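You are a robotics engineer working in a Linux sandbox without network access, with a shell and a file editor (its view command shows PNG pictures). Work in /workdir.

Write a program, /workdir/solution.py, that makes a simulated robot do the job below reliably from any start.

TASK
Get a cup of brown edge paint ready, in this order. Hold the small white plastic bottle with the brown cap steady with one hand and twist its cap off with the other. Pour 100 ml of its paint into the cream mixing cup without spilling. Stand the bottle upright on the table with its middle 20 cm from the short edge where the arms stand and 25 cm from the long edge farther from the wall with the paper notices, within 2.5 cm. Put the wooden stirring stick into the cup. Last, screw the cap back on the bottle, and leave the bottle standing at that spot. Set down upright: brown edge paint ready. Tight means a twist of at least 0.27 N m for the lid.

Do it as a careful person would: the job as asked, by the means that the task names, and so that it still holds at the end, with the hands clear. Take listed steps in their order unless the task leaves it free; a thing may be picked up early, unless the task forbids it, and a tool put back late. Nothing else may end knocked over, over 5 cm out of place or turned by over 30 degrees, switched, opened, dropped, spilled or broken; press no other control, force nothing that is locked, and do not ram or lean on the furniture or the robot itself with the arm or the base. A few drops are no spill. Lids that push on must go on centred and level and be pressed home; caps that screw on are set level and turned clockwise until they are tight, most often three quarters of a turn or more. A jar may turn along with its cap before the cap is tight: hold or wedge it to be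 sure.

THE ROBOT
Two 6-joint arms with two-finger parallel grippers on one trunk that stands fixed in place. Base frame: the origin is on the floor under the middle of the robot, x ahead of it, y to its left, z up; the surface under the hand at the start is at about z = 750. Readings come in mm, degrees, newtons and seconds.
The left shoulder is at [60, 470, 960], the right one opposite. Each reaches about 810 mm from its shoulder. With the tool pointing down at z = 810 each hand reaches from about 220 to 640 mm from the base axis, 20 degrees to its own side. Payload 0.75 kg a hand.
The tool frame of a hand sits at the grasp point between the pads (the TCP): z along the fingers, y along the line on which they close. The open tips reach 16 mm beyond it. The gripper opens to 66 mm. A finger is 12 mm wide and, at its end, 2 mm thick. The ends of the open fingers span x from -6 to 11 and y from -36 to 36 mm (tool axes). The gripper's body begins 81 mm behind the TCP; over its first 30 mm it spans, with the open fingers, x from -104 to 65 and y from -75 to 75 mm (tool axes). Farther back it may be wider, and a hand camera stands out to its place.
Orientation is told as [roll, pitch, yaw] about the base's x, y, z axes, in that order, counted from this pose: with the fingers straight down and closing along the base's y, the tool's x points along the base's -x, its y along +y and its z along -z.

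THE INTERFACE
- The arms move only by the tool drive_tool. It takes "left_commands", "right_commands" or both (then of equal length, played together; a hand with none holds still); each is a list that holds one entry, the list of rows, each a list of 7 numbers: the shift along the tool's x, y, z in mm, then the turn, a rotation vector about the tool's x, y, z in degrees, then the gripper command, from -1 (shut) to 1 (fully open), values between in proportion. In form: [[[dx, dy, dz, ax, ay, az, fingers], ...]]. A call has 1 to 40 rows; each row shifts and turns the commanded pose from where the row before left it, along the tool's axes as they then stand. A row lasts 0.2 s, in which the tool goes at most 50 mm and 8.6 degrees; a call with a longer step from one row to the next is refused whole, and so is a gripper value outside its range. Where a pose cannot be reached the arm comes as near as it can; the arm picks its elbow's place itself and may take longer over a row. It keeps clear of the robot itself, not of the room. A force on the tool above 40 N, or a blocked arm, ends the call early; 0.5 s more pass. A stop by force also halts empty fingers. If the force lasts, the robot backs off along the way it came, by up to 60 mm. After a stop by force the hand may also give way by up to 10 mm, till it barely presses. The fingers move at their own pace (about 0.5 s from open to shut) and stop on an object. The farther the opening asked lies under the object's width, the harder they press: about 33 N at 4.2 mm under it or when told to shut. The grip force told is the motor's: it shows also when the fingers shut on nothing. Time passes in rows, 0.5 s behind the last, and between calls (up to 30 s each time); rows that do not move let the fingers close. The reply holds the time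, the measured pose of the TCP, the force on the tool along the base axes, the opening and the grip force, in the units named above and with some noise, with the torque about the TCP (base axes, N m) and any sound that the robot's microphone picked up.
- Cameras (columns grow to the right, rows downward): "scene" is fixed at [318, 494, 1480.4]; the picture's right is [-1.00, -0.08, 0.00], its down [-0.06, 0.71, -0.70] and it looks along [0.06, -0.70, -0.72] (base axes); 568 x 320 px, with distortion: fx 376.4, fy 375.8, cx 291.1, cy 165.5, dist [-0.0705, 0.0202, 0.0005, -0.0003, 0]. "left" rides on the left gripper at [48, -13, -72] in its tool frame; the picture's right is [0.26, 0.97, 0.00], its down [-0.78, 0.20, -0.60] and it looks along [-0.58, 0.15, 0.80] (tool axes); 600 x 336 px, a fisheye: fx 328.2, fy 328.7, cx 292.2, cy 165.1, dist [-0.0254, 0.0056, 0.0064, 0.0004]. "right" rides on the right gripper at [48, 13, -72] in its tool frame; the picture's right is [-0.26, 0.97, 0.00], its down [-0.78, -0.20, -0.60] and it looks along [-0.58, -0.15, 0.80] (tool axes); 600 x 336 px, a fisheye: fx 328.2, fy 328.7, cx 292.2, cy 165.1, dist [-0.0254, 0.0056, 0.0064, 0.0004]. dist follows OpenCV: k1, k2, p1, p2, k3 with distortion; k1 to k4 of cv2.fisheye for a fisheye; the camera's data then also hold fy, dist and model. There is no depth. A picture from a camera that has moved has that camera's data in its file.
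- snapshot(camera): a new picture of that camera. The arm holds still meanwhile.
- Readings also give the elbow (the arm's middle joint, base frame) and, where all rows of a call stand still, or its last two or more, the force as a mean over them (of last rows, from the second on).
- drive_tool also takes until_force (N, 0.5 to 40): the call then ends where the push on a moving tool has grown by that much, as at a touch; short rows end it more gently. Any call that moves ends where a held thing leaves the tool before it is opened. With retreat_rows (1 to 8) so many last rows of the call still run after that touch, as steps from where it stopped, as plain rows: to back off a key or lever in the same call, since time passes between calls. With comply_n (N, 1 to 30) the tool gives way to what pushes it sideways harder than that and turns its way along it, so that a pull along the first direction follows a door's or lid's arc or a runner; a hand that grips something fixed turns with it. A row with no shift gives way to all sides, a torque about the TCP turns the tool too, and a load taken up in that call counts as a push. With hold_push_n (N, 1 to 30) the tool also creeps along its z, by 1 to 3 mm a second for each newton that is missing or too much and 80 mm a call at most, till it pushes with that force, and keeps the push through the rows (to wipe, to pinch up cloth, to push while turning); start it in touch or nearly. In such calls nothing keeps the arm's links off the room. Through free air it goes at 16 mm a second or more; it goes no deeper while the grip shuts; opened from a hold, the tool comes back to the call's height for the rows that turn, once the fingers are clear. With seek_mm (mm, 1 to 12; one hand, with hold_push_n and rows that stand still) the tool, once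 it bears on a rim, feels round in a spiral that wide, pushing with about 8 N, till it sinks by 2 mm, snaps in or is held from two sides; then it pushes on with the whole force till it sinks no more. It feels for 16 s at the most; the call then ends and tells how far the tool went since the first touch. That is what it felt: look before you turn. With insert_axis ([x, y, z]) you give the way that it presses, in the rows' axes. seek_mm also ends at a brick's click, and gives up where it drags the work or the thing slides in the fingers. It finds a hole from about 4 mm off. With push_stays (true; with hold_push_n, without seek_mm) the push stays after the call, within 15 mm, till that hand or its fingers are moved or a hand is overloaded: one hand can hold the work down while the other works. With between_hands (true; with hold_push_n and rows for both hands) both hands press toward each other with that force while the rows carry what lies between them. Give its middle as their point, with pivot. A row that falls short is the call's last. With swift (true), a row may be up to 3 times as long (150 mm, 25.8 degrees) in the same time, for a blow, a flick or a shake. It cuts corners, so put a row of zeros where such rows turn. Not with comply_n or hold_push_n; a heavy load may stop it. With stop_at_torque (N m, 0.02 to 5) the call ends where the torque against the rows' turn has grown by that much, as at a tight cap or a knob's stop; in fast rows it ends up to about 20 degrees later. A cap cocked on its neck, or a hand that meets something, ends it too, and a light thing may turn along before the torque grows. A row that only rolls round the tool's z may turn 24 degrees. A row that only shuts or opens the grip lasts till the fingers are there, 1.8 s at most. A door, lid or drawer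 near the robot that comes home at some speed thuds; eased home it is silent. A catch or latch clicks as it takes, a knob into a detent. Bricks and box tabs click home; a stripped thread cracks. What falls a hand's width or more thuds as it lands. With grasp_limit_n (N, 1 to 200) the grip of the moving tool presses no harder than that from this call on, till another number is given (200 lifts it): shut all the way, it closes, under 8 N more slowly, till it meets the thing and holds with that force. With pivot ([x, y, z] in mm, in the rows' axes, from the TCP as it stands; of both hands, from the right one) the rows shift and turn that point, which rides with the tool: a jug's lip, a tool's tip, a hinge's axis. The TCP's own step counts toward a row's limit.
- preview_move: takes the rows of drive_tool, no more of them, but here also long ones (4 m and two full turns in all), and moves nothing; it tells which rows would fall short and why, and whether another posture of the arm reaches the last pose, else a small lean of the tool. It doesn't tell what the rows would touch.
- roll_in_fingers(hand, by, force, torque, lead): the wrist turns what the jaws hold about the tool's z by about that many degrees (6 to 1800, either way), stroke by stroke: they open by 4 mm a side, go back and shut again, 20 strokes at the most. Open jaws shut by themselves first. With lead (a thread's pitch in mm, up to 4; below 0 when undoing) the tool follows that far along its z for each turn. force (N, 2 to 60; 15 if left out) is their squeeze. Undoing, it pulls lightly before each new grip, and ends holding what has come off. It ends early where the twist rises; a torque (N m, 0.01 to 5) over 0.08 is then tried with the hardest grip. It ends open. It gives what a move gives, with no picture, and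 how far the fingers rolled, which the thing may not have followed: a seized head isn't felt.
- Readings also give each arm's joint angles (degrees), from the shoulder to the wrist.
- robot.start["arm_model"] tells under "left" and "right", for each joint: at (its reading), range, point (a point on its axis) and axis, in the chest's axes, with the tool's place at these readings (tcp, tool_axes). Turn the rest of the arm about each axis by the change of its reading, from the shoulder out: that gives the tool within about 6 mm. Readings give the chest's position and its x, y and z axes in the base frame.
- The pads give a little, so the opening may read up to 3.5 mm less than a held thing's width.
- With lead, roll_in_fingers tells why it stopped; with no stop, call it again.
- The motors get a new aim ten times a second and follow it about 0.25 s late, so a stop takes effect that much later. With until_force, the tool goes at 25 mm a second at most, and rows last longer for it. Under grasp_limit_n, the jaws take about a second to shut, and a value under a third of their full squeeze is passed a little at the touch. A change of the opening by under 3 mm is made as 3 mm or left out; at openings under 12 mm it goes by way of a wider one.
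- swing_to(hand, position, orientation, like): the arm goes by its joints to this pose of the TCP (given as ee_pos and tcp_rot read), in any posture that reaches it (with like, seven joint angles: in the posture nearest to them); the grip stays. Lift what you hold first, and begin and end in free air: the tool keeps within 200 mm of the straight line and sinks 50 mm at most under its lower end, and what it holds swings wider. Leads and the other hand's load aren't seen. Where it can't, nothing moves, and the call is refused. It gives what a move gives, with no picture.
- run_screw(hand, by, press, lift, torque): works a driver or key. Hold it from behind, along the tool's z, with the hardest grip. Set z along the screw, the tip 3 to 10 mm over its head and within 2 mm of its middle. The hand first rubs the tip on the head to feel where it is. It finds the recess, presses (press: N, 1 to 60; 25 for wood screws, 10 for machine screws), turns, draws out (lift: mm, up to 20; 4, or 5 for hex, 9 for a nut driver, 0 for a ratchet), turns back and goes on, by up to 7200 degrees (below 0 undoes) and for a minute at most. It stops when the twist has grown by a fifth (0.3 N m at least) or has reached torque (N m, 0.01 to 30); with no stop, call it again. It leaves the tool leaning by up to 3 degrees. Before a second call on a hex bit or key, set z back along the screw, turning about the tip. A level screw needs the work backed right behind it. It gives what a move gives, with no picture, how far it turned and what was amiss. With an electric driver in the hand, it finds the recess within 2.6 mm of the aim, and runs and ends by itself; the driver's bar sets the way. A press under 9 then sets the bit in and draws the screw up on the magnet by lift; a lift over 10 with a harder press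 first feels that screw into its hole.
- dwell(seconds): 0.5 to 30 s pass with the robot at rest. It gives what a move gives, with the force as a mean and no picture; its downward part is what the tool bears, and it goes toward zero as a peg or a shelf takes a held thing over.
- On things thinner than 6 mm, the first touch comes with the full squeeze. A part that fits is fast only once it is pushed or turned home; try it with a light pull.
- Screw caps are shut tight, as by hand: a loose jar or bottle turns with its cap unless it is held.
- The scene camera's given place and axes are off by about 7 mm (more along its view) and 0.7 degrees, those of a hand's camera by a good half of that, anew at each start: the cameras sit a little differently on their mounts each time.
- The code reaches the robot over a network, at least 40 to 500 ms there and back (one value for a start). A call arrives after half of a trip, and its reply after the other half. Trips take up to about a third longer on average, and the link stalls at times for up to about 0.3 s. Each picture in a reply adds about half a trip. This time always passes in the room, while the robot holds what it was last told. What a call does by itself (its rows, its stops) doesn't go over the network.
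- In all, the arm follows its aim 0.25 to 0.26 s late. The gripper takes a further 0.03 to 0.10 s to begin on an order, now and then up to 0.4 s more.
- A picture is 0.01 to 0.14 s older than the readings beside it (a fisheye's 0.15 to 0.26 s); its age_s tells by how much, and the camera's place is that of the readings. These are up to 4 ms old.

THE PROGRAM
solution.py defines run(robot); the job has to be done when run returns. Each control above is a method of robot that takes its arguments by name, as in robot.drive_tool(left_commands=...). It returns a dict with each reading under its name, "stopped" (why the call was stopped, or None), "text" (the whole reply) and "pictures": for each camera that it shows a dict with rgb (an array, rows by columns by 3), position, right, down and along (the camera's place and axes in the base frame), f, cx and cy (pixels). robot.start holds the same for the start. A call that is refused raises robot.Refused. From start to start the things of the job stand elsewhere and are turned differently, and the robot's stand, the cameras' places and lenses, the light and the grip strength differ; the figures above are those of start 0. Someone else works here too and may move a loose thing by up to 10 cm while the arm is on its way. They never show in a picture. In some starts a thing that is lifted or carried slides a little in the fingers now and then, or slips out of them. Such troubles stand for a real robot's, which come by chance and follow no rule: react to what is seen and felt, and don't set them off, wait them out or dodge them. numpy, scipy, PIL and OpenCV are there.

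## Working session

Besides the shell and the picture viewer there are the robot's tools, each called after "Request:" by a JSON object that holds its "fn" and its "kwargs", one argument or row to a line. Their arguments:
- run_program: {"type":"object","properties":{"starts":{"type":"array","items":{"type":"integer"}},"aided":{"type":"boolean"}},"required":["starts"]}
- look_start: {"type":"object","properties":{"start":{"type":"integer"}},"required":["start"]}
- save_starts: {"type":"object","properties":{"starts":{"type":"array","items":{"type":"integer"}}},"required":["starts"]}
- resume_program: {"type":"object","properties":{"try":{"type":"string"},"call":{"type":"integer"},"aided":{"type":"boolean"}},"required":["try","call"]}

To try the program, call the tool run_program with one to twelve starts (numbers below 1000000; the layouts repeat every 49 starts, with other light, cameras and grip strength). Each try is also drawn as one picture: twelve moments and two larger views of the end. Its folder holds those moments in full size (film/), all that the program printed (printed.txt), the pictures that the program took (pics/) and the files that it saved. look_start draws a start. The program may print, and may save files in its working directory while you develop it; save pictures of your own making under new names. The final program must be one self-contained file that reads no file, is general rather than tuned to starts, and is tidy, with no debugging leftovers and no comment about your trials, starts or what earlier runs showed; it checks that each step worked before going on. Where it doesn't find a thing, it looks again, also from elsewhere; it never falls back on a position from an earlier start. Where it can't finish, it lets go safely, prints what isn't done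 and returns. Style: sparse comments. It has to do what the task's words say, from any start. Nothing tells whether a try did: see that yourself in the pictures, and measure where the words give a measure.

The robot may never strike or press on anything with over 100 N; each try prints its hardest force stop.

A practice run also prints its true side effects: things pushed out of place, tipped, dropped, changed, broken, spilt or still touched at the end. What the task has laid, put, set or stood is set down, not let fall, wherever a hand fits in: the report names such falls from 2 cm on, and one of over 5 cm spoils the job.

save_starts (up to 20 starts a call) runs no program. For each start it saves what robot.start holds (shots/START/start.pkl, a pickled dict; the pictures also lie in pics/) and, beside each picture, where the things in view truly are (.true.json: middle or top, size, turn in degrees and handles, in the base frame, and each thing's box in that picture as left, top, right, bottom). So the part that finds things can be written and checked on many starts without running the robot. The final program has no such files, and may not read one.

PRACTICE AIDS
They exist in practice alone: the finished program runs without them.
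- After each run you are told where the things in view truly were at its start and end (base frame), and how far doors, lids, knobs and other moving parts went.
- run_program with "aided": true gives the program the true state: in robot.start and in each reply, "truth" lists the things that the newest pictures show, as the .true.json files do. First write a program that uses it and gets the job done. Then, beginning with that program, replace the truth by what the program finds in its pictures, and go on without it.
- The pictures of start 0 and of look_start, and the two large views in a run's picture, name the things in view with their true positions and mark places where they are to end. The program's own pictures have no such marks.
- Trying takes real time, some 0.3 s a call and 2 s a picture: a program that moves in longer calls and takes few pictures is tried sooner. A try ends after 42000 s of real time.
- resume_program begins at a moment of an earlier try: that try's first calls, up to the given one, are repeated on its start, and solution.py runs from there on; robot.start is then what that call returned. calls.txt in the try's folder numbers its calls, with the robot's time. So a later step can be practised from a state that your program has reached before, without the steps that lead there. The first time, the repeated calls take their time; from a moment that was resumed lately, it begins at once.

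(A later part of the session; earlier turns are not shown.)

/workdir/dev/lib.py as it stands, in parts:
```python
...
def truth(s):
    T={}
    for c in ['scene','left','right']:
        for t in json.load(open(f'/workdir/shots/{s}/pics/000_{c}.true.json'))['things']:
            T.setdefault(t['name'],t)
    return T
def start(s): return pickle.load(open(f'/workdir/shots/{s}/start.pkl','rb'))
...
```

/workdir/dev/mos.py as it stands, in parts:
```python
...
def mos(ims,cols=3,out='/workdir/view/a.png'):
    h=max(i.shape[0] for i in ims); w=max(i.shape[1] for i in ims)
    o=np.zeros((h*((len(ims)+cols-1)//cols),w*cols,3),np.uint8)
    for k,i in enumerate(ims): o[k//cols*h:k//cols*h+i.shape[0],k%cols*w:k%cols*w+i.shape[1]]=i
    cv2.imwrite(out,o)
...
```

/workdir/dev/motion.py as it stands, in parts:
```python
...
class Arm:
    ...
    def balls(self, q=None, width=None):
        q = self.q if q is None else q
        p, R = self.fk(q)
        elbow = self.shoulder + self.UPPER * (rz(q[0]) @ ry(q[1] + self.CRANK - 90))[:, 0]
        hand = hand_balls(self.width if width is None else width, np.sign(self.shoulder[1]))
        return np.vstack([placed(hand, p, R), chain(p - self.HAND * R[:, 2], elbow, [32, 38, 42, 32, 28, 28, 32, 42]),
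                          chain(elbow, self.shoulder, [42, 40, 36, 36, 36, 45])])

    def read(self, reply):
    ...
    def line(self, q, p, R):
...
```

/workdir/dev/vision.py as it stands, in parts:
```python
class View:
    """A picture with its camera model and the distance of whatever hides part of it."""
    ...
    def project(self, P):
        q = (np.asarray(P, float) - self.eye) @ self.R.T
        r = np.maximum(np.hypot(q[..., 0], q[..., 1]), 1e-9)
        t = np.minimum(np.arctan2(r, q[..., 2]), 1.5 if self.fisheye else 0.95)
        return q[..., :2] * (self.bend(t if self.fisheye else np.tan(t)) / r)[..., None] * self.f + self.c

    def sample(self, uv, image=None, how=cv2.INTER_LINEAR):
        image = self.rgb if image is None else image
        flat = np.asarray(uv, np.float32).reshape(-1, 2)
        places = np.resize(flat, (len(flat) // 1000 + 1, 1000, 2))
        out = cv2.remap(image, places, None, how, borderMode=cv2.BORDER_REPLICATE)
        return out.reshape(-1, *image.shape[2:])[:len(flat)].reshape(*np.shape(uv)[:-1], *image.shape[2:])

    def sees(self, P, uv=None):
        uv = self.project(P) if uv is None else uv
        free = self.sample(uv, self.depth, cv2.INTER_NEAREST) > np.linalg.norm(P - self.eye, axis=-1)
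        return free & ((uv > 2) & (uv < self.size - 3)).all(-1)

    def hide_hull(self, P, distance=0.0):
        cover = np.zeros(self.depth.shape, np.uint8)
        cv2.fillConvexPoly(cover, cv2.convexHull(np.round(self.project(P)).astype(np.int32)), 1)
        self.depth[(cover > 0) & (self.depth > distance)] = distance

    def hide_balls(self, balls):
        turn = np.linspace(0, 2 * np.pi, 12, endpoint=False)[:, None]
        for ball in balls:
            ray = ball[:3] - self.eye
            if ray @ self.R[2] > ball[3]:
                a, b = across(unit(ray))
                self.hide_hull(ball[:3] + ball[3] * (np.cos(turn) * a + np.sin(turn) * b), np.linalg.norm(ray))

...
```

```bash
cd /workdir; cat dev/logw.py dev/env.py dev/t4.py dev/lib.py dev/mos.py; cat dev/x4.py
```

```text
import pickle,glob
np.set_printoptions(precision=2,suppress=True,linewidth=200)
REPLAY=None
class Log:
    def __init__(s, robot):
        s.r=robot; s.Refused=robot.Refused; s.old=[]
        if REPLAY: s.old=pickle.load(open(glob.glob(f'/workdir/runs/{REPLAY[0]}*/log.pkl')[0],'rb'))[:REPLAY[1]+1]
        s.start=s.old[0][2] if s.old else robot.start
        s.log=[('start',{},s.start)]
    def __getattr__(s,n):
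        def g(**k):
            if len(s.log)<len(s.old):
                e=s.old[len(s.log)]
                if e[0]!=n or any(('commands' in a and (a not in e[1] or np.shape(k[a])!=np.shape(e[1][a]) or np.abs(np.array(k[a])-e[1][a]).max()>1e-3)) for a in k): raise SystemError(f'replay differs at {len(s.log)} {n} {e[0]}')
                o=e[2]
            else: o=getattr(s.r,n)(**k)
            s.log.append((n,k,o)); return o
        return g
    def save(s): pickle.dump(s.log,open('log.pkl','wb'))
def show(A,tag=''):
    p,R=A.fk(A.goal)
    print(tag,A.name[0],'#',len(A.robot.log)-1,'t',A.reply['clock'],'p',A.p,'err',A.p-p,round(np.linalg.norm(rotvec(A.R@R.T)),1),'q',A.q.round(0),'f',A.force.round(0),'w',A.width,A.reply['stopped'] or '')
def tr(o,names=('brown paint bottle','lid','mixing cup')):
    print('   truth',[{k:v for k,v in t.items() if k not in('size','box','foot_top_z')} for t in o.get('truth',[]) if t['name'] in names])
def run(robot):
    robot=Log(robot)
    try: body(robot)
    finally: robot.save()
import sys; sys.path.insert(0,'/workdir/dev')
exec(''.join(open(f'/workdir/dev/{n}.py').read() for n in PARTS))
import pickle,glob
from lib import start,draw,truth
from mos import mos
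np.set_printoptions(precision=2,suppress=True,linewidth=200)
def pose(o,n):
    r=o[n+'_tcp_rot']; return np.array(o[n+'_ee_pos']),rz(r[2])@ry(r[1])@rx(r[0])@DOWN
def views(run):
    log=pickle.load(open(glob.glob(f'/workdir/runs/{run}*/log.pkl')[0],'rb')); st=log[0][2]
    cal={n:calibrate_mount(st['pictures'][n],*pose(st,n),st[n+'_grip_width'])[:2] for n in('left','right')}; cal['scene']=((0,0,0),(0,0,0))
    out=[]; last=st
    for i,(n,k,o) in enumerate(log):
        if 'left_ee_pos' in o: last=o
        if n=='snapshot':
            c=k['camera']; v=View(o['pictures'][c],*cal[c]); v.i=i; v.cam=c; v.last=last; v.truth={t['name']:t for t in o.get('truth',[])}; out.append(v)
    return out
def zoom(v,pts,c=None,half=75,k=4,extra=None,txt=''):
    c=np.nanmean(pts,0) if c is None else c; x0=np.round(c-half).astype(int)
    im=cv2.warpAffine(v.rgb.astype(np.uint8)[:,:,::-1].copy(),np.array([[k,0,-(x0[0]-.5)*k-.5],[0,k,-(x0[1]-.5)*k-.5]],float),(int(2*half*k),)*2,flags=cv2.INTER_CUBIC)
    draw(im,pts-x0,k)
    if extra is not None: draw(im,extra-x0,k,(0,255,0))
    cv2.putText(im,txt,(4,16),0,.5,(255,0,0),2)
    return im
PARTS=['motion','body','vision','shapes']; exec(open('/workdir/dev/env.py').read())
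import time
ims=[]
for s in eval(sys.argv[1]):
    st=start(s); T=truth(s)
    class R_: start=st
    v=View(st['pictures']['scene'])
    for n in('left','right'): v.hide_balls(Arm(R_,n).balls())
    t0=time.time()
    b=find_bottle(v,grid([475,-30,898],[300,360,0],5),5,True); sb=find_round.share
    c=find_cup(v,grid([475,-30,840],[300,360,0],5),5); sc=find_round.share
    tb=find_table(v,[k[0][:2] for k in(b,c) if k] or [[450,-50]])
    if b: v.hide_balls(chain(b[0],b[0]-[0,0,125],[17,22,28,28,28,28]))
    if c: v.hide_balls(chain(c[0]-[0,0,15],c[0]-[0,0,65],[36,33,30]))
    def ok(P):
        if tb is None: return 1
        d=(P[...,:2]-tb[:2])@rz(tb[2])[:2,:2]; return (d[...,0]>0)&(d[...,1]<0)&(d[...,1]>-600)
    k=find_stick(v,[450,-30],380,ok)
    eb=b[0][:2]-T['brown paint bottle']['centre'][:2] if b else None
    out=f"{s} B {eb} {sb:.2f} C {c[0][:2]-T['mixing cup']['centre'][:2]-(eb if b else 0) if c else None} {sc:.2f} S {(k[:2]-T['stirring stick']['centre'][:2]-(eb if b else 0),round(float(wrap(2*(k[2]-T['stirring stick']['yaw']))/2),1)) if k is not None else None} {np.array(find_stick.share)}".replace('array','')
    if tb is not None and 'steel table' in T:
        t=T['steel table']; g=np.array(t['top'])[:2]+rz(t['yaw']+90)[:2,:2]@[-430,130]; g2=tb[:2]+rz(tb[2])[:2,:2]@[200,-250]
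        out+=f" G {g2-g-(eb if b else 0)} {np.array(find_table.share)}"
    else: out+=f' T {tb} {find_table.share}'
    print(out,round(time.time()-t0,1),flush=True)
    im=cv2.resize(v.rgb.astype(np.uint8)[...,::-1].copy(),None,fx=1,fy=1); im[v.depth<1e4]//=2
    if b: draw(im,v.project(bottle_outline(*b,v.eye,True)[0]),1)
    if c: draw(im,v.project(cup_outline(*c,v.eye)[0]),1)
    if k is not None: draw(im,v.project(stick_outline(k)[0]),1)
    if tb is not None: draw(im,v.project(table_outline(tb)[0]),1,(0,255,0))
    cv2.putText(im,str(s),(4,16),0,.6,(0,0,255),2); ims.append(im)
mos(ims[:12],3)
import json,pickle,numpy as np,cv2
from scipy.spatial.transform import Rotation as Rot
def truth(s):
    T={}
    for c in ['scene','left','right']:
        for t in json.load(open(f'/workdir/shots/{s}/pics/000_{c}.true.json'))['things']:
            T.setdefault(t['name'],t)
    return T
def start(s): return pickle.load(open(f'/workdir/shots/{s}/start.pkl','rb'))
def proj(p,P):
    R=np.array([p['right'],p['down'],p['along']])
    q=(np.atleast_2d(P)-p['position'])@R.T
    d=p['dist']
    if p['model']=='fisheye':
        r=np.hypot(q[:,0],q[:,1]); th=np.arctan2(r,q[:,2]); t2=th*th
        k=th*(1+t2*(d[0]+t2*(d[1]+t2*(d[2]+t2*d[3]))))/np.maximum(r,1e-9)
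        x,y=q[:,0]*k,q[:,1]*k
    else:
        a,b=q[:,0]/q[:,2],q[:,1]/q[:,2]; r2=a*a+b*b
        k=1+r2*(d[0]+r2*(d[1]+r2*d[4]))
        x=a*k+2*d[2]*a*b+d[3]*(r2+2*a*a); y=b*k+d[2]*(r2+2*b*b)+2*d[3]*a*b
    return np.c_[p['f']*x+p['cx'],p['fy']*y+p['cy']]
def circ(c,r,z,n=60):
    a=np.linspace(0,2*np.pi,n); return np.c_[c[0]+r*np.cos(a),c[1]+r*np.sin(a),np.full(n,z)]
def draw(im,uv,k,col=(0,0,255)):
    for u in uv:
        if np.all(np.isfinite(u)) and np.abs(u).max()<5000: cv2.circle(im,(int((u[0]+.5)*k),int((u[1]+.5)*k)),1,col,-1)
import sys,cv2,numpy as np,glob,os
def mos(ims,cols=3,out='/workdir/view/a.png'):
    h=max(i.shape[0] for i in ims); w=max(i.shape[1] for i in ims)
    o=np.zeros((h*((len(ims)+cols-1)//cols),w*cols,3),np.uint8)
    for k,i in enumerate(ims): o[k//cols*h:k//cols*h+i.shape[0],k%cols*w:k%cols*w+i.shape[1]]=i
    cv2.imwrite(out,o)
if __name__=='__main__':
    ims=[]
    for f in sys.argv[2:]:
        im=cv2.imread(f); cv2.putText(im,os.path.basename(f)[:-4],(5,18),0,0.55,(0,0,255),2); ims.append(im)
    mos(ims,int(sys.argv[1]))
REPLAY=('010',130)
def colour(p): return np.linalg.norm(slope(p),axis=-1)/1.7
def capfit(v,c0):
    def shape(x):
        L=Lathe(x[:3],UP,v.eye)
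        return join(L.far_arc(16.3,8,40),L.walls(16.8,-8,16.8,6,5),L.near_arc(16.8,-8-x[3],20))
    x,met,seen=fit(v,shape,[*c0,1],[20,20,20,3],(14,8,5,3,2,2),colour); print('cap',x,met.mean()); return x[:3]
def body(robot):
    L,R=Arm(robot,'left'),Arm(robot,'right')
    cal={A.name:calibrate_mount(robot.start['pictures'][A.name],A.p,A.R,A.width)[:2] for A in(L,R)}; cal['scene']=((0,0,0),(0,0,0))
    def snap(*cs,t=True):
        for c in cs: o=robot.snapshot(camera=c)
        if t: tr(o)
        return View(o['pictures'][c],*cal[c])
    B=np.array([400-5,-135-3.5,838.]); C=np.array([480,-2,840.])
    R.follow([np.array([10,0,90,0,90,0.])])
    G=aim(-55,12); pre=B-90*G[:,2]
    q1=L.ik(pre+[0,0,130],G,np.array([0,0,0,0,-30,0.]))
    qa=q1.copy(); qa[3]=0; qa[5]=0; qa[4]=-25; qb=L.goal.copy(); qb[3]=0
    L.follow([qb,qa,q1])
    L.go(pre,G,settle=1)
    L.go(B+3*G[:,2],G,settle=1,speed=10); L.relax(); show(L)
    L.grip(0); show(L); snap('left')
    c=np.array([t['centre'] for t in L.reply['truth'] if t['name']=='lid'][0])
    q=R.ik(c+[0,0,110],aim(45,90),R.goal); q[5]=160; R.follow([q],turn=8); R.settle(); show(R); c=capfit(snap('right'),c)
    H=R.fk(R.goal)[1]
    R.go(c-H@[1.5,0,40],settle=1); show(R); c=capfit(snap('right'),c)
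    R.go(c-H@[1.5,0,7],settle=.7,speed=8); R.relax(); show(R); c=capfit(snap('right'),c); print((c-R.p)@R.R)
    R.grip(0); show(R)
    q=R.goal.copy(); q[5]-=330; R.follow([q],turn=8); show(R); show(L); snap('left','right')
    R.go(R.p+[0,0,20],speed=6); show(R); snap('left','right')
    R.go(R.p+[0,0,40],speed=10); show(R); snap('left','right')
    # view pose
    best=None
    for h in range(0,360,10):
        H=aim(h,90); p=C-H@(230*np.array([-.27,-.353,.894])+[48,13,-72]); q=R.ik(p,H,R.goal)
        if q is None: continue
        s=(p-C)@G[:,2]
        if best is None or s>best[0]: best=s,q
    R.follow([best[1]],turn=8); show(R); snap('right')
    mouth=G.T@np.array([0,0,898-838.])+[0,0,-3]; axis=G.T@UP
    side=np.cross(UP,unit(G[:,2]*[1,1,0]))
    def pose(roll,high):
        Rr=G@rz(-roll); a=Rr@axis; d=unit(-UP+a*a[2]+1e-3*side)
        return C+[0,0,high]-12*side-(Rr@mouth+13*d)+[-5,-3.5,0],Rr
    print('axis',G@rz(-60)@axis,side)
    L.go(L.p+[0,0,50],speed=10); show(L); snap('left')
    L.go(*pose(40,55),speed=15,turn=3,settle=1.5); show(L); snap('scene','left','right')
    for roll in [48,54,58,62,65,68,70,72,74,76,78,80,82,84]:
        L.go(*pose(roll,np.interp(roll,[40,60,90],[55,35,25])),turn=1); show(L,roll); print(L.reply['text'].split('\n')[-1][:200]); snap('right',t=False); robot.dwell(seconds=2); snap('scene','right')
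    print('-----')
    for roll in [84,86,88,90,92,94,96,98,100,104,110]:
        L.go(*pose(roll,25),turn=1); show(L,roll); snap('right',t=False)
        for i in range(3): robot.dwell(seconds=2); snap('right',t=i==2)
        snap('scene',t=False)
    L.go(*pose(70,40),turn=5); snap('right')
```

```bash
cd /workdir; cat dev/x5.py; cat dev/x6.py; cat shots/0/pics/000_scene.true.json | head -80; python - <<'E'
import sys; sys.path.insert(0,'dev')
from lib import *
for s in range(49):
    T=truth(s); st=start(s)
    t=T.get('steel table')
    g=None
    if t:
        a=np.radians(t['yaw']+90); R=np.array([[np.cos(a),-np.sin(a)],[np.sin(a),np.cos(a)]]); g=np.round(np.array(t['top'])[:2]+R@[-430,130])
    print(s,'B',np.round(T['brown paint bottle']['centre'][:2]),'C',np.round(T['mixing cup']['centre'][:2]),'S',np.round(T['stirring stick']['centre'][:2]),T['stirring stick']['yaw'],'G',g,t and t['yaw'],[k for k in T if k not in('brown paint bottle','mixing cup','stirring stick','steel table','lid')])
E
```

```text
def colour(p): return np.linalg.norm(slope(p),axis=-1)/1.7
def capfit(v,c0):
    def shape(x):
        L=Lathe(x[:3],UP,v.eye)
        return join(L.far_arc(16.3,8,40),L.walls(16.8,-8,16.8,6,5),L.near_arc(16.8,-8-x[3],20))
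    x,met,seen=fit(v,shape,[*c0,1],[20,20,20,3],(14,8,5,3,2,2),colour); print('cap',x,met.mean()); return x[:3]
def body(robot):
    L,R=Arm(robot,'left'),Arm(robot,'right')
    cal={A.name:calibrate_mount(robot.start['pictures'][A.name],A.p,A.R,A.width)[:2] for A in(L,R)}; cal['scene']=((0,0,0),(0,0,0))
    def snap(*cs,t=True):
        for c in cs: o=robot.snapshot(camera=c)
        if t: tr(o,('brown paint bottle','lid'))
        return View(o['pictures'][c],*cal[c])
    B=np.array([400-5,-135-3.5,828.]); C=np.array([480,-2,840.])
    R.follow([np.array([10,0,90,0,90,0.])])
    G=aim(-55,12); pre=B-90*G[:,2]
    q1=L.ik(pre+[0,0,130],G,np.array([0,0,0,0,-30,0.]))
    qa=q1.copy(); qa[3]=0; qa[5]=0; qa[4]=-25; qb=L.goal.copy(); qb[3]=0
    L.follow([qb,qa,q1])
    L.go(pre,G,settle=1); show(L); snap('left')
    L.go(B+3*G[:,2],G,settle=1,speed=10); show(L); L.relax(); print(L.lag)
    L.grip(0); show(L); snap('left')
    c=np.array([t['centre'] for t in L.reply['truth'] if t['name']=='lid'][0])
    q=R.ik(c+[0,0,110],aim(45,90),R.goal); q[5]=160; R.follow([q],turn=8); R.settle(); show(R); c=capfit(snap('right'),c)
    H=R.fk(R.goal)[1]
    R.go(c-H@[1.5,0,40],settle=1); show(R); c=capfit(snap('right'),c)
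    R.go(c-H@[1.5,0,7],settle=.7,speed=8); show(R); R.relax(); print(R.lag); c=capfit(snap('right'),c); print((c-R.p)@R.R)
    R.grip(0); show(R); p0=R.p.copy(); snap('right')
    q=R.goal.copy(); q[5]-=330; R.follow([q],turn=8,free=False); show(R); snap('left','right')
    R.go(p0+[0,0,25],speed=6,free=False); show(R); snap('left','right')
    R.go(p0+[0,0,60],speed=10,settle=1); show(R); snap('left','right')
    for z in (40,26,20):
        R.go(p0+[0,0,z],speed=6,settle=1); show(R); snap('left','right')
    for z in (15,10,5,0,-5):
        R.go(p0+[0,0,z],speed=3,free=False); show(R); snap('left','right')
    for i in range(17):
        q=R.goal.copy(); q[5]=min(q[5]+20,170); st=R.follow([q],free=False,stop_at_torque=0.35); show(R); print(R.reply['right_torque'],[l for l in R.reply['text'].split('\n') if not l.startswith(('left','right','chest','clock'))]); tr(R.reply,('brown paint bottle','lid'))
        if st: break
    snap('left','right')
def body(robot):
    L,R=Arm(robot,'left'),Arm(robot,'right')
    R.follow([np.array([10,0,90,0,90,0.])])
    G=aim(-75,20)
    q1=L.ik(np.array([260,20,980.]),G,np.array([0,0,0,0,-30,0.]))
    qa=q1.copy(); qa[3]=0; qa[5]=0; qa[4]=-25; qb=L.goal.copy(); qb[3]=0
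    L.follow([qb,qa,q1]); L.settle(); L.relax(); show(L)
    v=View(robot.snapshot(camera='left')['pictures']['left'])
    c=v.eye+330*v.R[2]-[0,0,100]; print(c)
    q=R.ik(c,aim(45,90),R.goal); print(q)
    h=math.degrees(math.atan2(v.R[2][1],v.R[2][0]))
    for w in (66,33):
        R.grip(w)
        for a in (0,45,90,135,180,270) if w==66 else (0,90):
            q=R.ik(c,aim(h+a,90),np.r_[q[:5],0]); q[5]=np.clip(q[5],-170,170); R.follow([q],turn=8); R.settle(); show(R); robot.snapshot(camera='left')
{"time_s": 0.0, "things": [{"name": "brown paint bottle", "centre": [400.0, -135.0, 824.0], "size": [56.0, 56.0, 148.0], "yaw": -90.0, "tilt": 0, "foot_top_z": [750.0, 898.0], "box": [270, 151, 295, 196]}, {"name": "mixing cup", "centre": [480.0, -2.0, 795.0], "size": [72.0, 70.0, 90.0], "yaw": -35.0, "tilt": 0, "foot_top_z": [750.0, 840.0], "box": [222, 192, 256, 239]}, {"name": "steel table", "top": [830.0, -220.0, 750.0], "size": [740.0, 1240.0], "yaw": -90.0}, {"name": "stirring stick", "centre": [256.0, 54.0, 752.0], "size": [150.0, 14.0, 4.0], "yaw": 70.0, "tilt": 0, "foot_top_z": [750.0, 754.0], "box": [325, 230, 354, 287]}, {"name": "lid", "centre": [400.0, -135.0, 893.0], "size": [34.0, 34.0, 16.0], "yaw": -90.0, "tilt": 0, "foot_top_z": [885.0, 901.0], "box": [274, 140, 289, 155]}, {"name": "leather tab", "centre": [382.0, -270.0, 754.0], "size": [31.0, 16.0, 2.0], "yaw": 33.0, "tilt": 5, "foot_top_z": [752.0, 756.0], "box": [289, 148, 300, 155]}, {"name": "leather tab", "centre": [419.0, -258.0, 758.0], "size": [31.0, 16.0, 2.0], "yaw": 1.0, "tilt": 18, "foot_top_z": [753.0, 763.0]}, {"name": "leather tab", "centre": [370.0, -275.0, 752.0], "size": [31.0, 16.0, 2.0], "yaw": 75.0, "tilt": 5, "foot_top_z": [750.0, 755.0], "box": [295, 146, 302, 155]}, {"name": "leather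 tab", "centre": [339.0, -272.0, 751.0], "size": [31.0, 16.0, 2.0], "yaw": -40.0, "tilt": 0, "foot_top_z": [750.0, 752.0], "box": [305, 150, 315, 156]}, {"name": "leather tab", "centre": [347.0, -286.0, 753.0], "size": [31.0, 16.0, 2.0], "yaw": -79.0, "tilt": 7, "foot_top_z": [750.0, 756.0], "box": [304, 145, 310, 152]}, {"name": "leather tab", "centre": [409.0, -277.0, 757.0], "size": [31.0, 16.0, 2.0], "yaw": 5.0, "tilt": 14, "foot_top_z": [752.0, 762.0]}, {"name": "leather tab", "centre": [378.0, -317.0, 761.0], "size": [31.0, 16.0, 2.0], "yaw": 74.0, "tilt": 5, "foot_top_z": [758.0, 764.0], "box": [293, 134, 301, 143]}, {"name": "leather tab", "centre": [399.0, -224.0, 751.0], "size": [31.0, 16.0, 2.0], "yaw": -45.0, "tilt": 0, "foot_top_z": [750.0, 752.0]}, {"name": "leather tab", "centre": [416.0, -268.0, 756.0], "size": [31.0, 16.0, 2.0], "yaw": -33.0, "tilt": 3, "foot_top_z": [754.0, 758.0]}, {"name": "leather tab", "centre": [408.0, -299.0, 758.0], "size": [31.0, 16.0, 2.0], "yaw": -36.0, "tilt": 11, "foot_top_z": [754.0, 762.0]}, {"name": "leather tab", "centre": [365.0, -298.0, 751.0], "size": [31.0, 16.0, 2.0], "yaw": -96.0, "tilt": 0, "foot_top_z": [750.0, 752.0], "box": [298, 142, 304, 149]}]}0 B [ 400. -135.] C [480.  -2.] S [256.  54.] 70.0 G [400. -90.] -90.0 ['leather tab']
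1 B [456. -69.] C [620.  62.] S [418.   0.] -5.0 G [400. -90.] -90.0 ['leather tab']
2 B [449. -83.] C [411. 148.] S [254. 102.] -39.0 G [400. -40.] -90.0 ['leather tab']
3 B [ 391. -115.] C [492.  -7.] S [280.  51.] -69.0 G [ 400. -140.] -90.0 ['leather tab']
4 B [343. -45.] C [402.  68.] S [286. 100.] 19.0 G [400. -40.] -90.0 ['leather tab']
5 B [378.  -8.] C [474.  25.] S [279.  87.] -144.0 G [400. -90.] -90.0 ['leather tab']
6 B [ 497. -129.] C [539. -27.] S [280.  69.] -45.0 G [400. -90.] -90.0 ['leather tab']
7 B [ 301. -144.] C [484.  10.] S [345.  10.] 158.0 G [400. -90.] -90.0 ['leather tab']
8 B [420. -61.] C [504. 149.] S [349.  73.] 142.0 G [450. -40.] -90.0 ['leather tab']
9 B [367. -65.] C [591. -82.] S [353.  70.] 154.0 G [450. -90.] -90.0 ['leather tab']
10 B [ 383. -108.] C [558. 114.] S [427. 165.] 154.0 G [400. -40.] -90.0 ['leather tab']
11 B [ 309. -221.] C [511. -94.] S [346. 121.] 144.0 G [400. -90.] -90.0 ['pink paint box flap', 'leather tab']
12 B [ 419. -143.] C [398.   4.] S [249. -85.] -73.0 G [400. -90.] -90.0 ['leather tab']
13 B [368. -91.] C [514.  28.] S [ 250. -113.] -88.0 G [ 400. -140.] -90.0 ['leather tab']
14 B [ 420. -157.] C [453.  43.] S [240.  23.] 75.0 G [400. -90.] -90.0 ['leather tab']
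15 B [ 307. -112.] C [384.  34.] S [266.  78.] -140.0 G [400. -90.] -90.0 ['leather tab']
16 B [ 512. -105.] C [583.  -4.] S [323.  89.] -82.0 G [400. -90.] -90.0 ['leather tab']
17 B [355. -64.] C [ 493. -109.] S [261.  78.] 49.0 G [400. -90.] -90.0 ['leather tab']
18 B [ 475. -149.] C [588. -53.] S [346. -78.] -6.0 G [ 400. -140.] -90.0 ['leather tab']
19 B [486. -56.] C [381.  75.] S [245.   1.] -65.0 G [400. -40.] -90.0 ['leather tab']
20 B [ 565. -102.] C [570. 101.] S [299.  -2.] 38.0 G None None ['pink box roller', 'edge paint box', 'leather tab', 'round bamboo stand', 'pink paint box flap']
21 B [ 305. -244.] C [568. -48.] S [369. -68.] -165.0 G [ 400. -140.] -90.0 ['pink paint box flap', 'leather tab']
22 B [ 407. -119.] C [ 558. -101.] S [338.  65.] 11.0 G [450. -90.] -90.0 ['leather tab']
23 B [ 483. -147.] C [438.  86.] S [311. -13.] -118.0 G [450. -90.] -90.0 ['leather tab']
24 B [ 433. -209.] C [518.  61.] S [347. -83.] 45.0 G [ 450. -140.] -90.0 ['leather tab']
25 B [ 363. -204.] C [409.  17.] S [314. -23.] 125.0 G [ 400. -140.] -90.0 ['leather tab']
26 B [ 336. -233.] C [552.  -2.] S [255. -45.] 25.0 G [ 400. -140.] -90.0 ['pink paint box flap', 'leather tab']
27 B [511. -54.] C [628.  26.] S [329.   9.] -40.0 G [400. -90.] -90.0 ['leather tab']
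28 B [ 523. -122.] C [452.  20.] S [283. -12.] 178.0 G [400. -90.] -90.0 ['leather tab']
29 B [404. -79.] C [623.  16.] S [361.  85.] -165.0 G [ 400. -140.] -90.0 ['leather tab']
30 B [ 430. -122.] C [563. 116.] S [283.  56.] 160.0 G [400. -90.] -90.0 ['leather tab']
31 B [501. -72.] C [553. 125.] S [299. 156.] -13.0 G [400. -40.] -90.0 ['leather tab']
32 B [353. -64.] C [519.  -4.] S [245.  24.] 46.0 G [400. -90.] -90.0 ['leather tab']
33 B [ 351. -265.] C [449. -18.] S [ 350. -152.] 120.0 G [ 450. -140.] -90.0 ['pink paint box flap', 'leather tab']
34 B [ 356. -167.] C [507. -62.] S [238.  95.] -111.0 G [400. -90.] -90.0 ['leather tab']
35 B [ 416. -177.] C [530.  42.] S [377.   4.] 63.0 G [ 400. -140.] -90.0 ['leather tab']
36 B [ 414. -121.] C [492.  25.] S [ 296. -141.] 51.0 G [ 450. -140.] -90.0 ['leather tab']
37 B [ 315. -207.] C [572. -57.] S [361. -20.] 9.0 G [400. -90.] -90.0 ['pink paint box flap', 'leather tab']
38 B [515. -70.] C [617. 123.] S [324. 109.] -73.0 G [400. -40.] -90.0 ['leather tab']
39 B [ 483. -170.] C [563.  -2.] S [277.  -9.] 46.0 G [ 400. -140.] -90.0 ['leather tab']
40 B [467.   7.] C [584. 129.] S [327.  40.] -153.0 G [450. -40.] -90.0 ['leather tab']
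41 B [457. -98.] C [541.   2.] S [353. 102.] 40.0 G [400. -90.] -90.0 ['leather tab']
42 B [424. -77.] C [532.  85.] S [338. 111.] -164.0 G [400. -90.] -90.0 ['leather tab']
43 B [ 424. -109.] C [521.  59.] S [436. 117.] -84.0 G [450. -40.] -90.0 ['leather tab']
44 B [ 298. -211.] C [555. -79.] S [249. -67.] 110.0 G [400. -90.] -90.0 ['pink paint box flap', 'leather tab']
45 B [441. -35.] C [627.  95.] S [442.  91.] 106.0 G [400. -40.] -90.0 ['leather tab']
46 B [559.  11.] C [637. 190.] S [ 384. -103.] -22.0 G [559. -64.] -45.0 ['leather tab']
47 B [ 418. -179.] C [530.  18.] S [293.  44.] -85.0 G [ 400. -140.] -90.0 ['leather tab']
48 B [ 409. -125.] C [634.  25.] S [361.  53.] 47.0 G [ 400. -140.] -90.0 ['leather tab']
```

View /workdir/view/a.png

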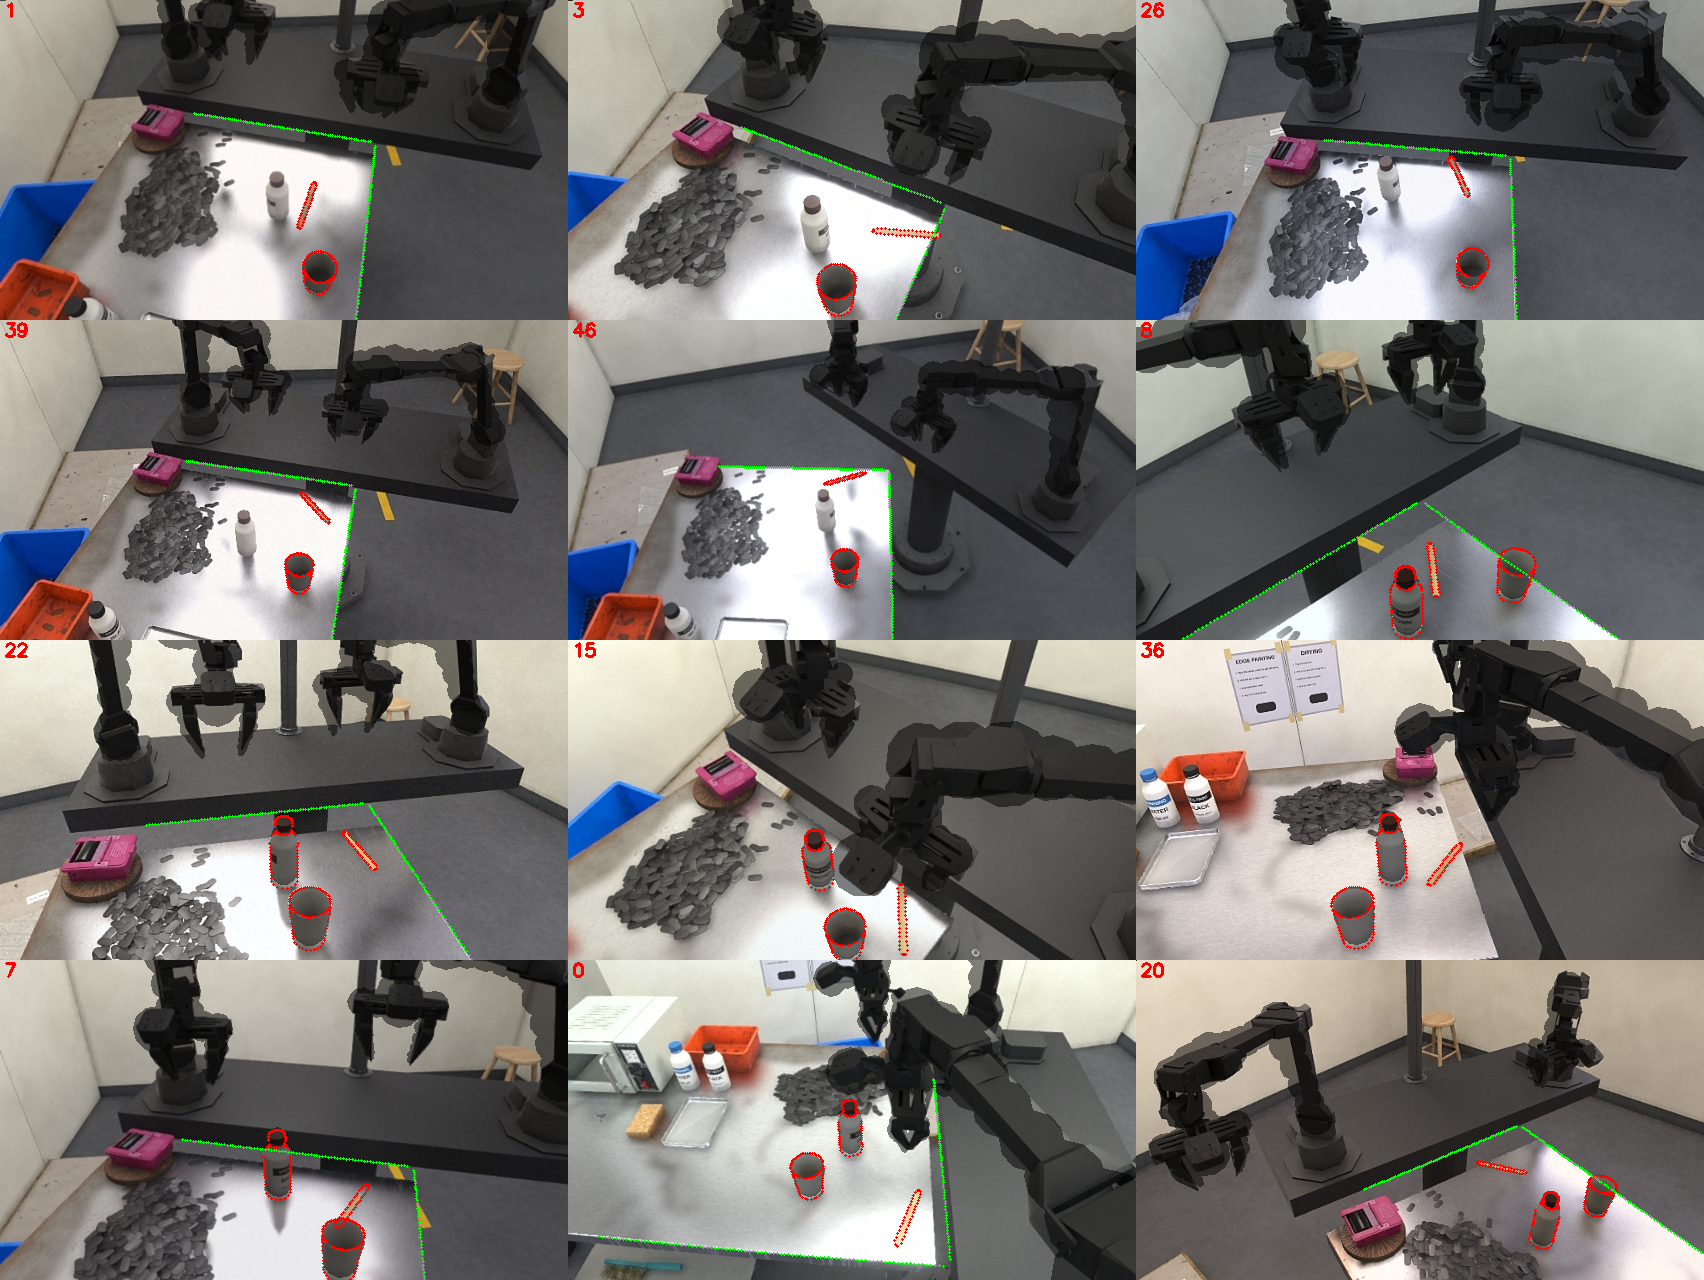

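```bash
cd /workdir; cat > dev/t5.py <<'E'
PARTS=['motion','body','vision','shapes']; exec(open('/workdir/dev/env.py').read())
ims=[]
for s in eval(sys.argv[1]):
    st=start(s); T=truth(s)
    class R_: start=st
    v=View(st['pictures']['scene'])
    for n in('left','right'): v.hide_balls(Arm(R_,n).balls())
    v.hide_hull(np.array([[x,y,z] for x in(0,172) for y in(-620,620) for z in(795,833)]))
    x,y=np.meshgrid(np.arange(100,380,2.),np.arange(-600,300,2.)); P=np.stack([x,y,0*x+750],-1)
    im=v.sample(v.project(P)); im=255*(im/255)**.6; im[~v.sees(P)]*=[.5,.5,1]
    im=im.astype(np.uint8)[::-1,:,::-1].copy()
    if 'steel table' in T:
        X=T['steel table']['top'][0]-630; Y=T['steel table']['top'][1]+380
        cv2.line(im,(int((X-100)/2),0),(int((X-100)/2),20),(0,255,0)); cv2.line(im,(int((X-100)/2),430),(int((X-100)/2),450),(0,255,0)); cv2.line(im,(130,int((300-Y)/2)),(140,int((300-Y)/2)),(0,255,0))
    cv2.putText(im,str(s),(100,16),0,.6,(0,0,255),2); ims.append(im)
mos(ims,13)
E
python dev/t5.py "range(39)"
```

```text
(no output)
```

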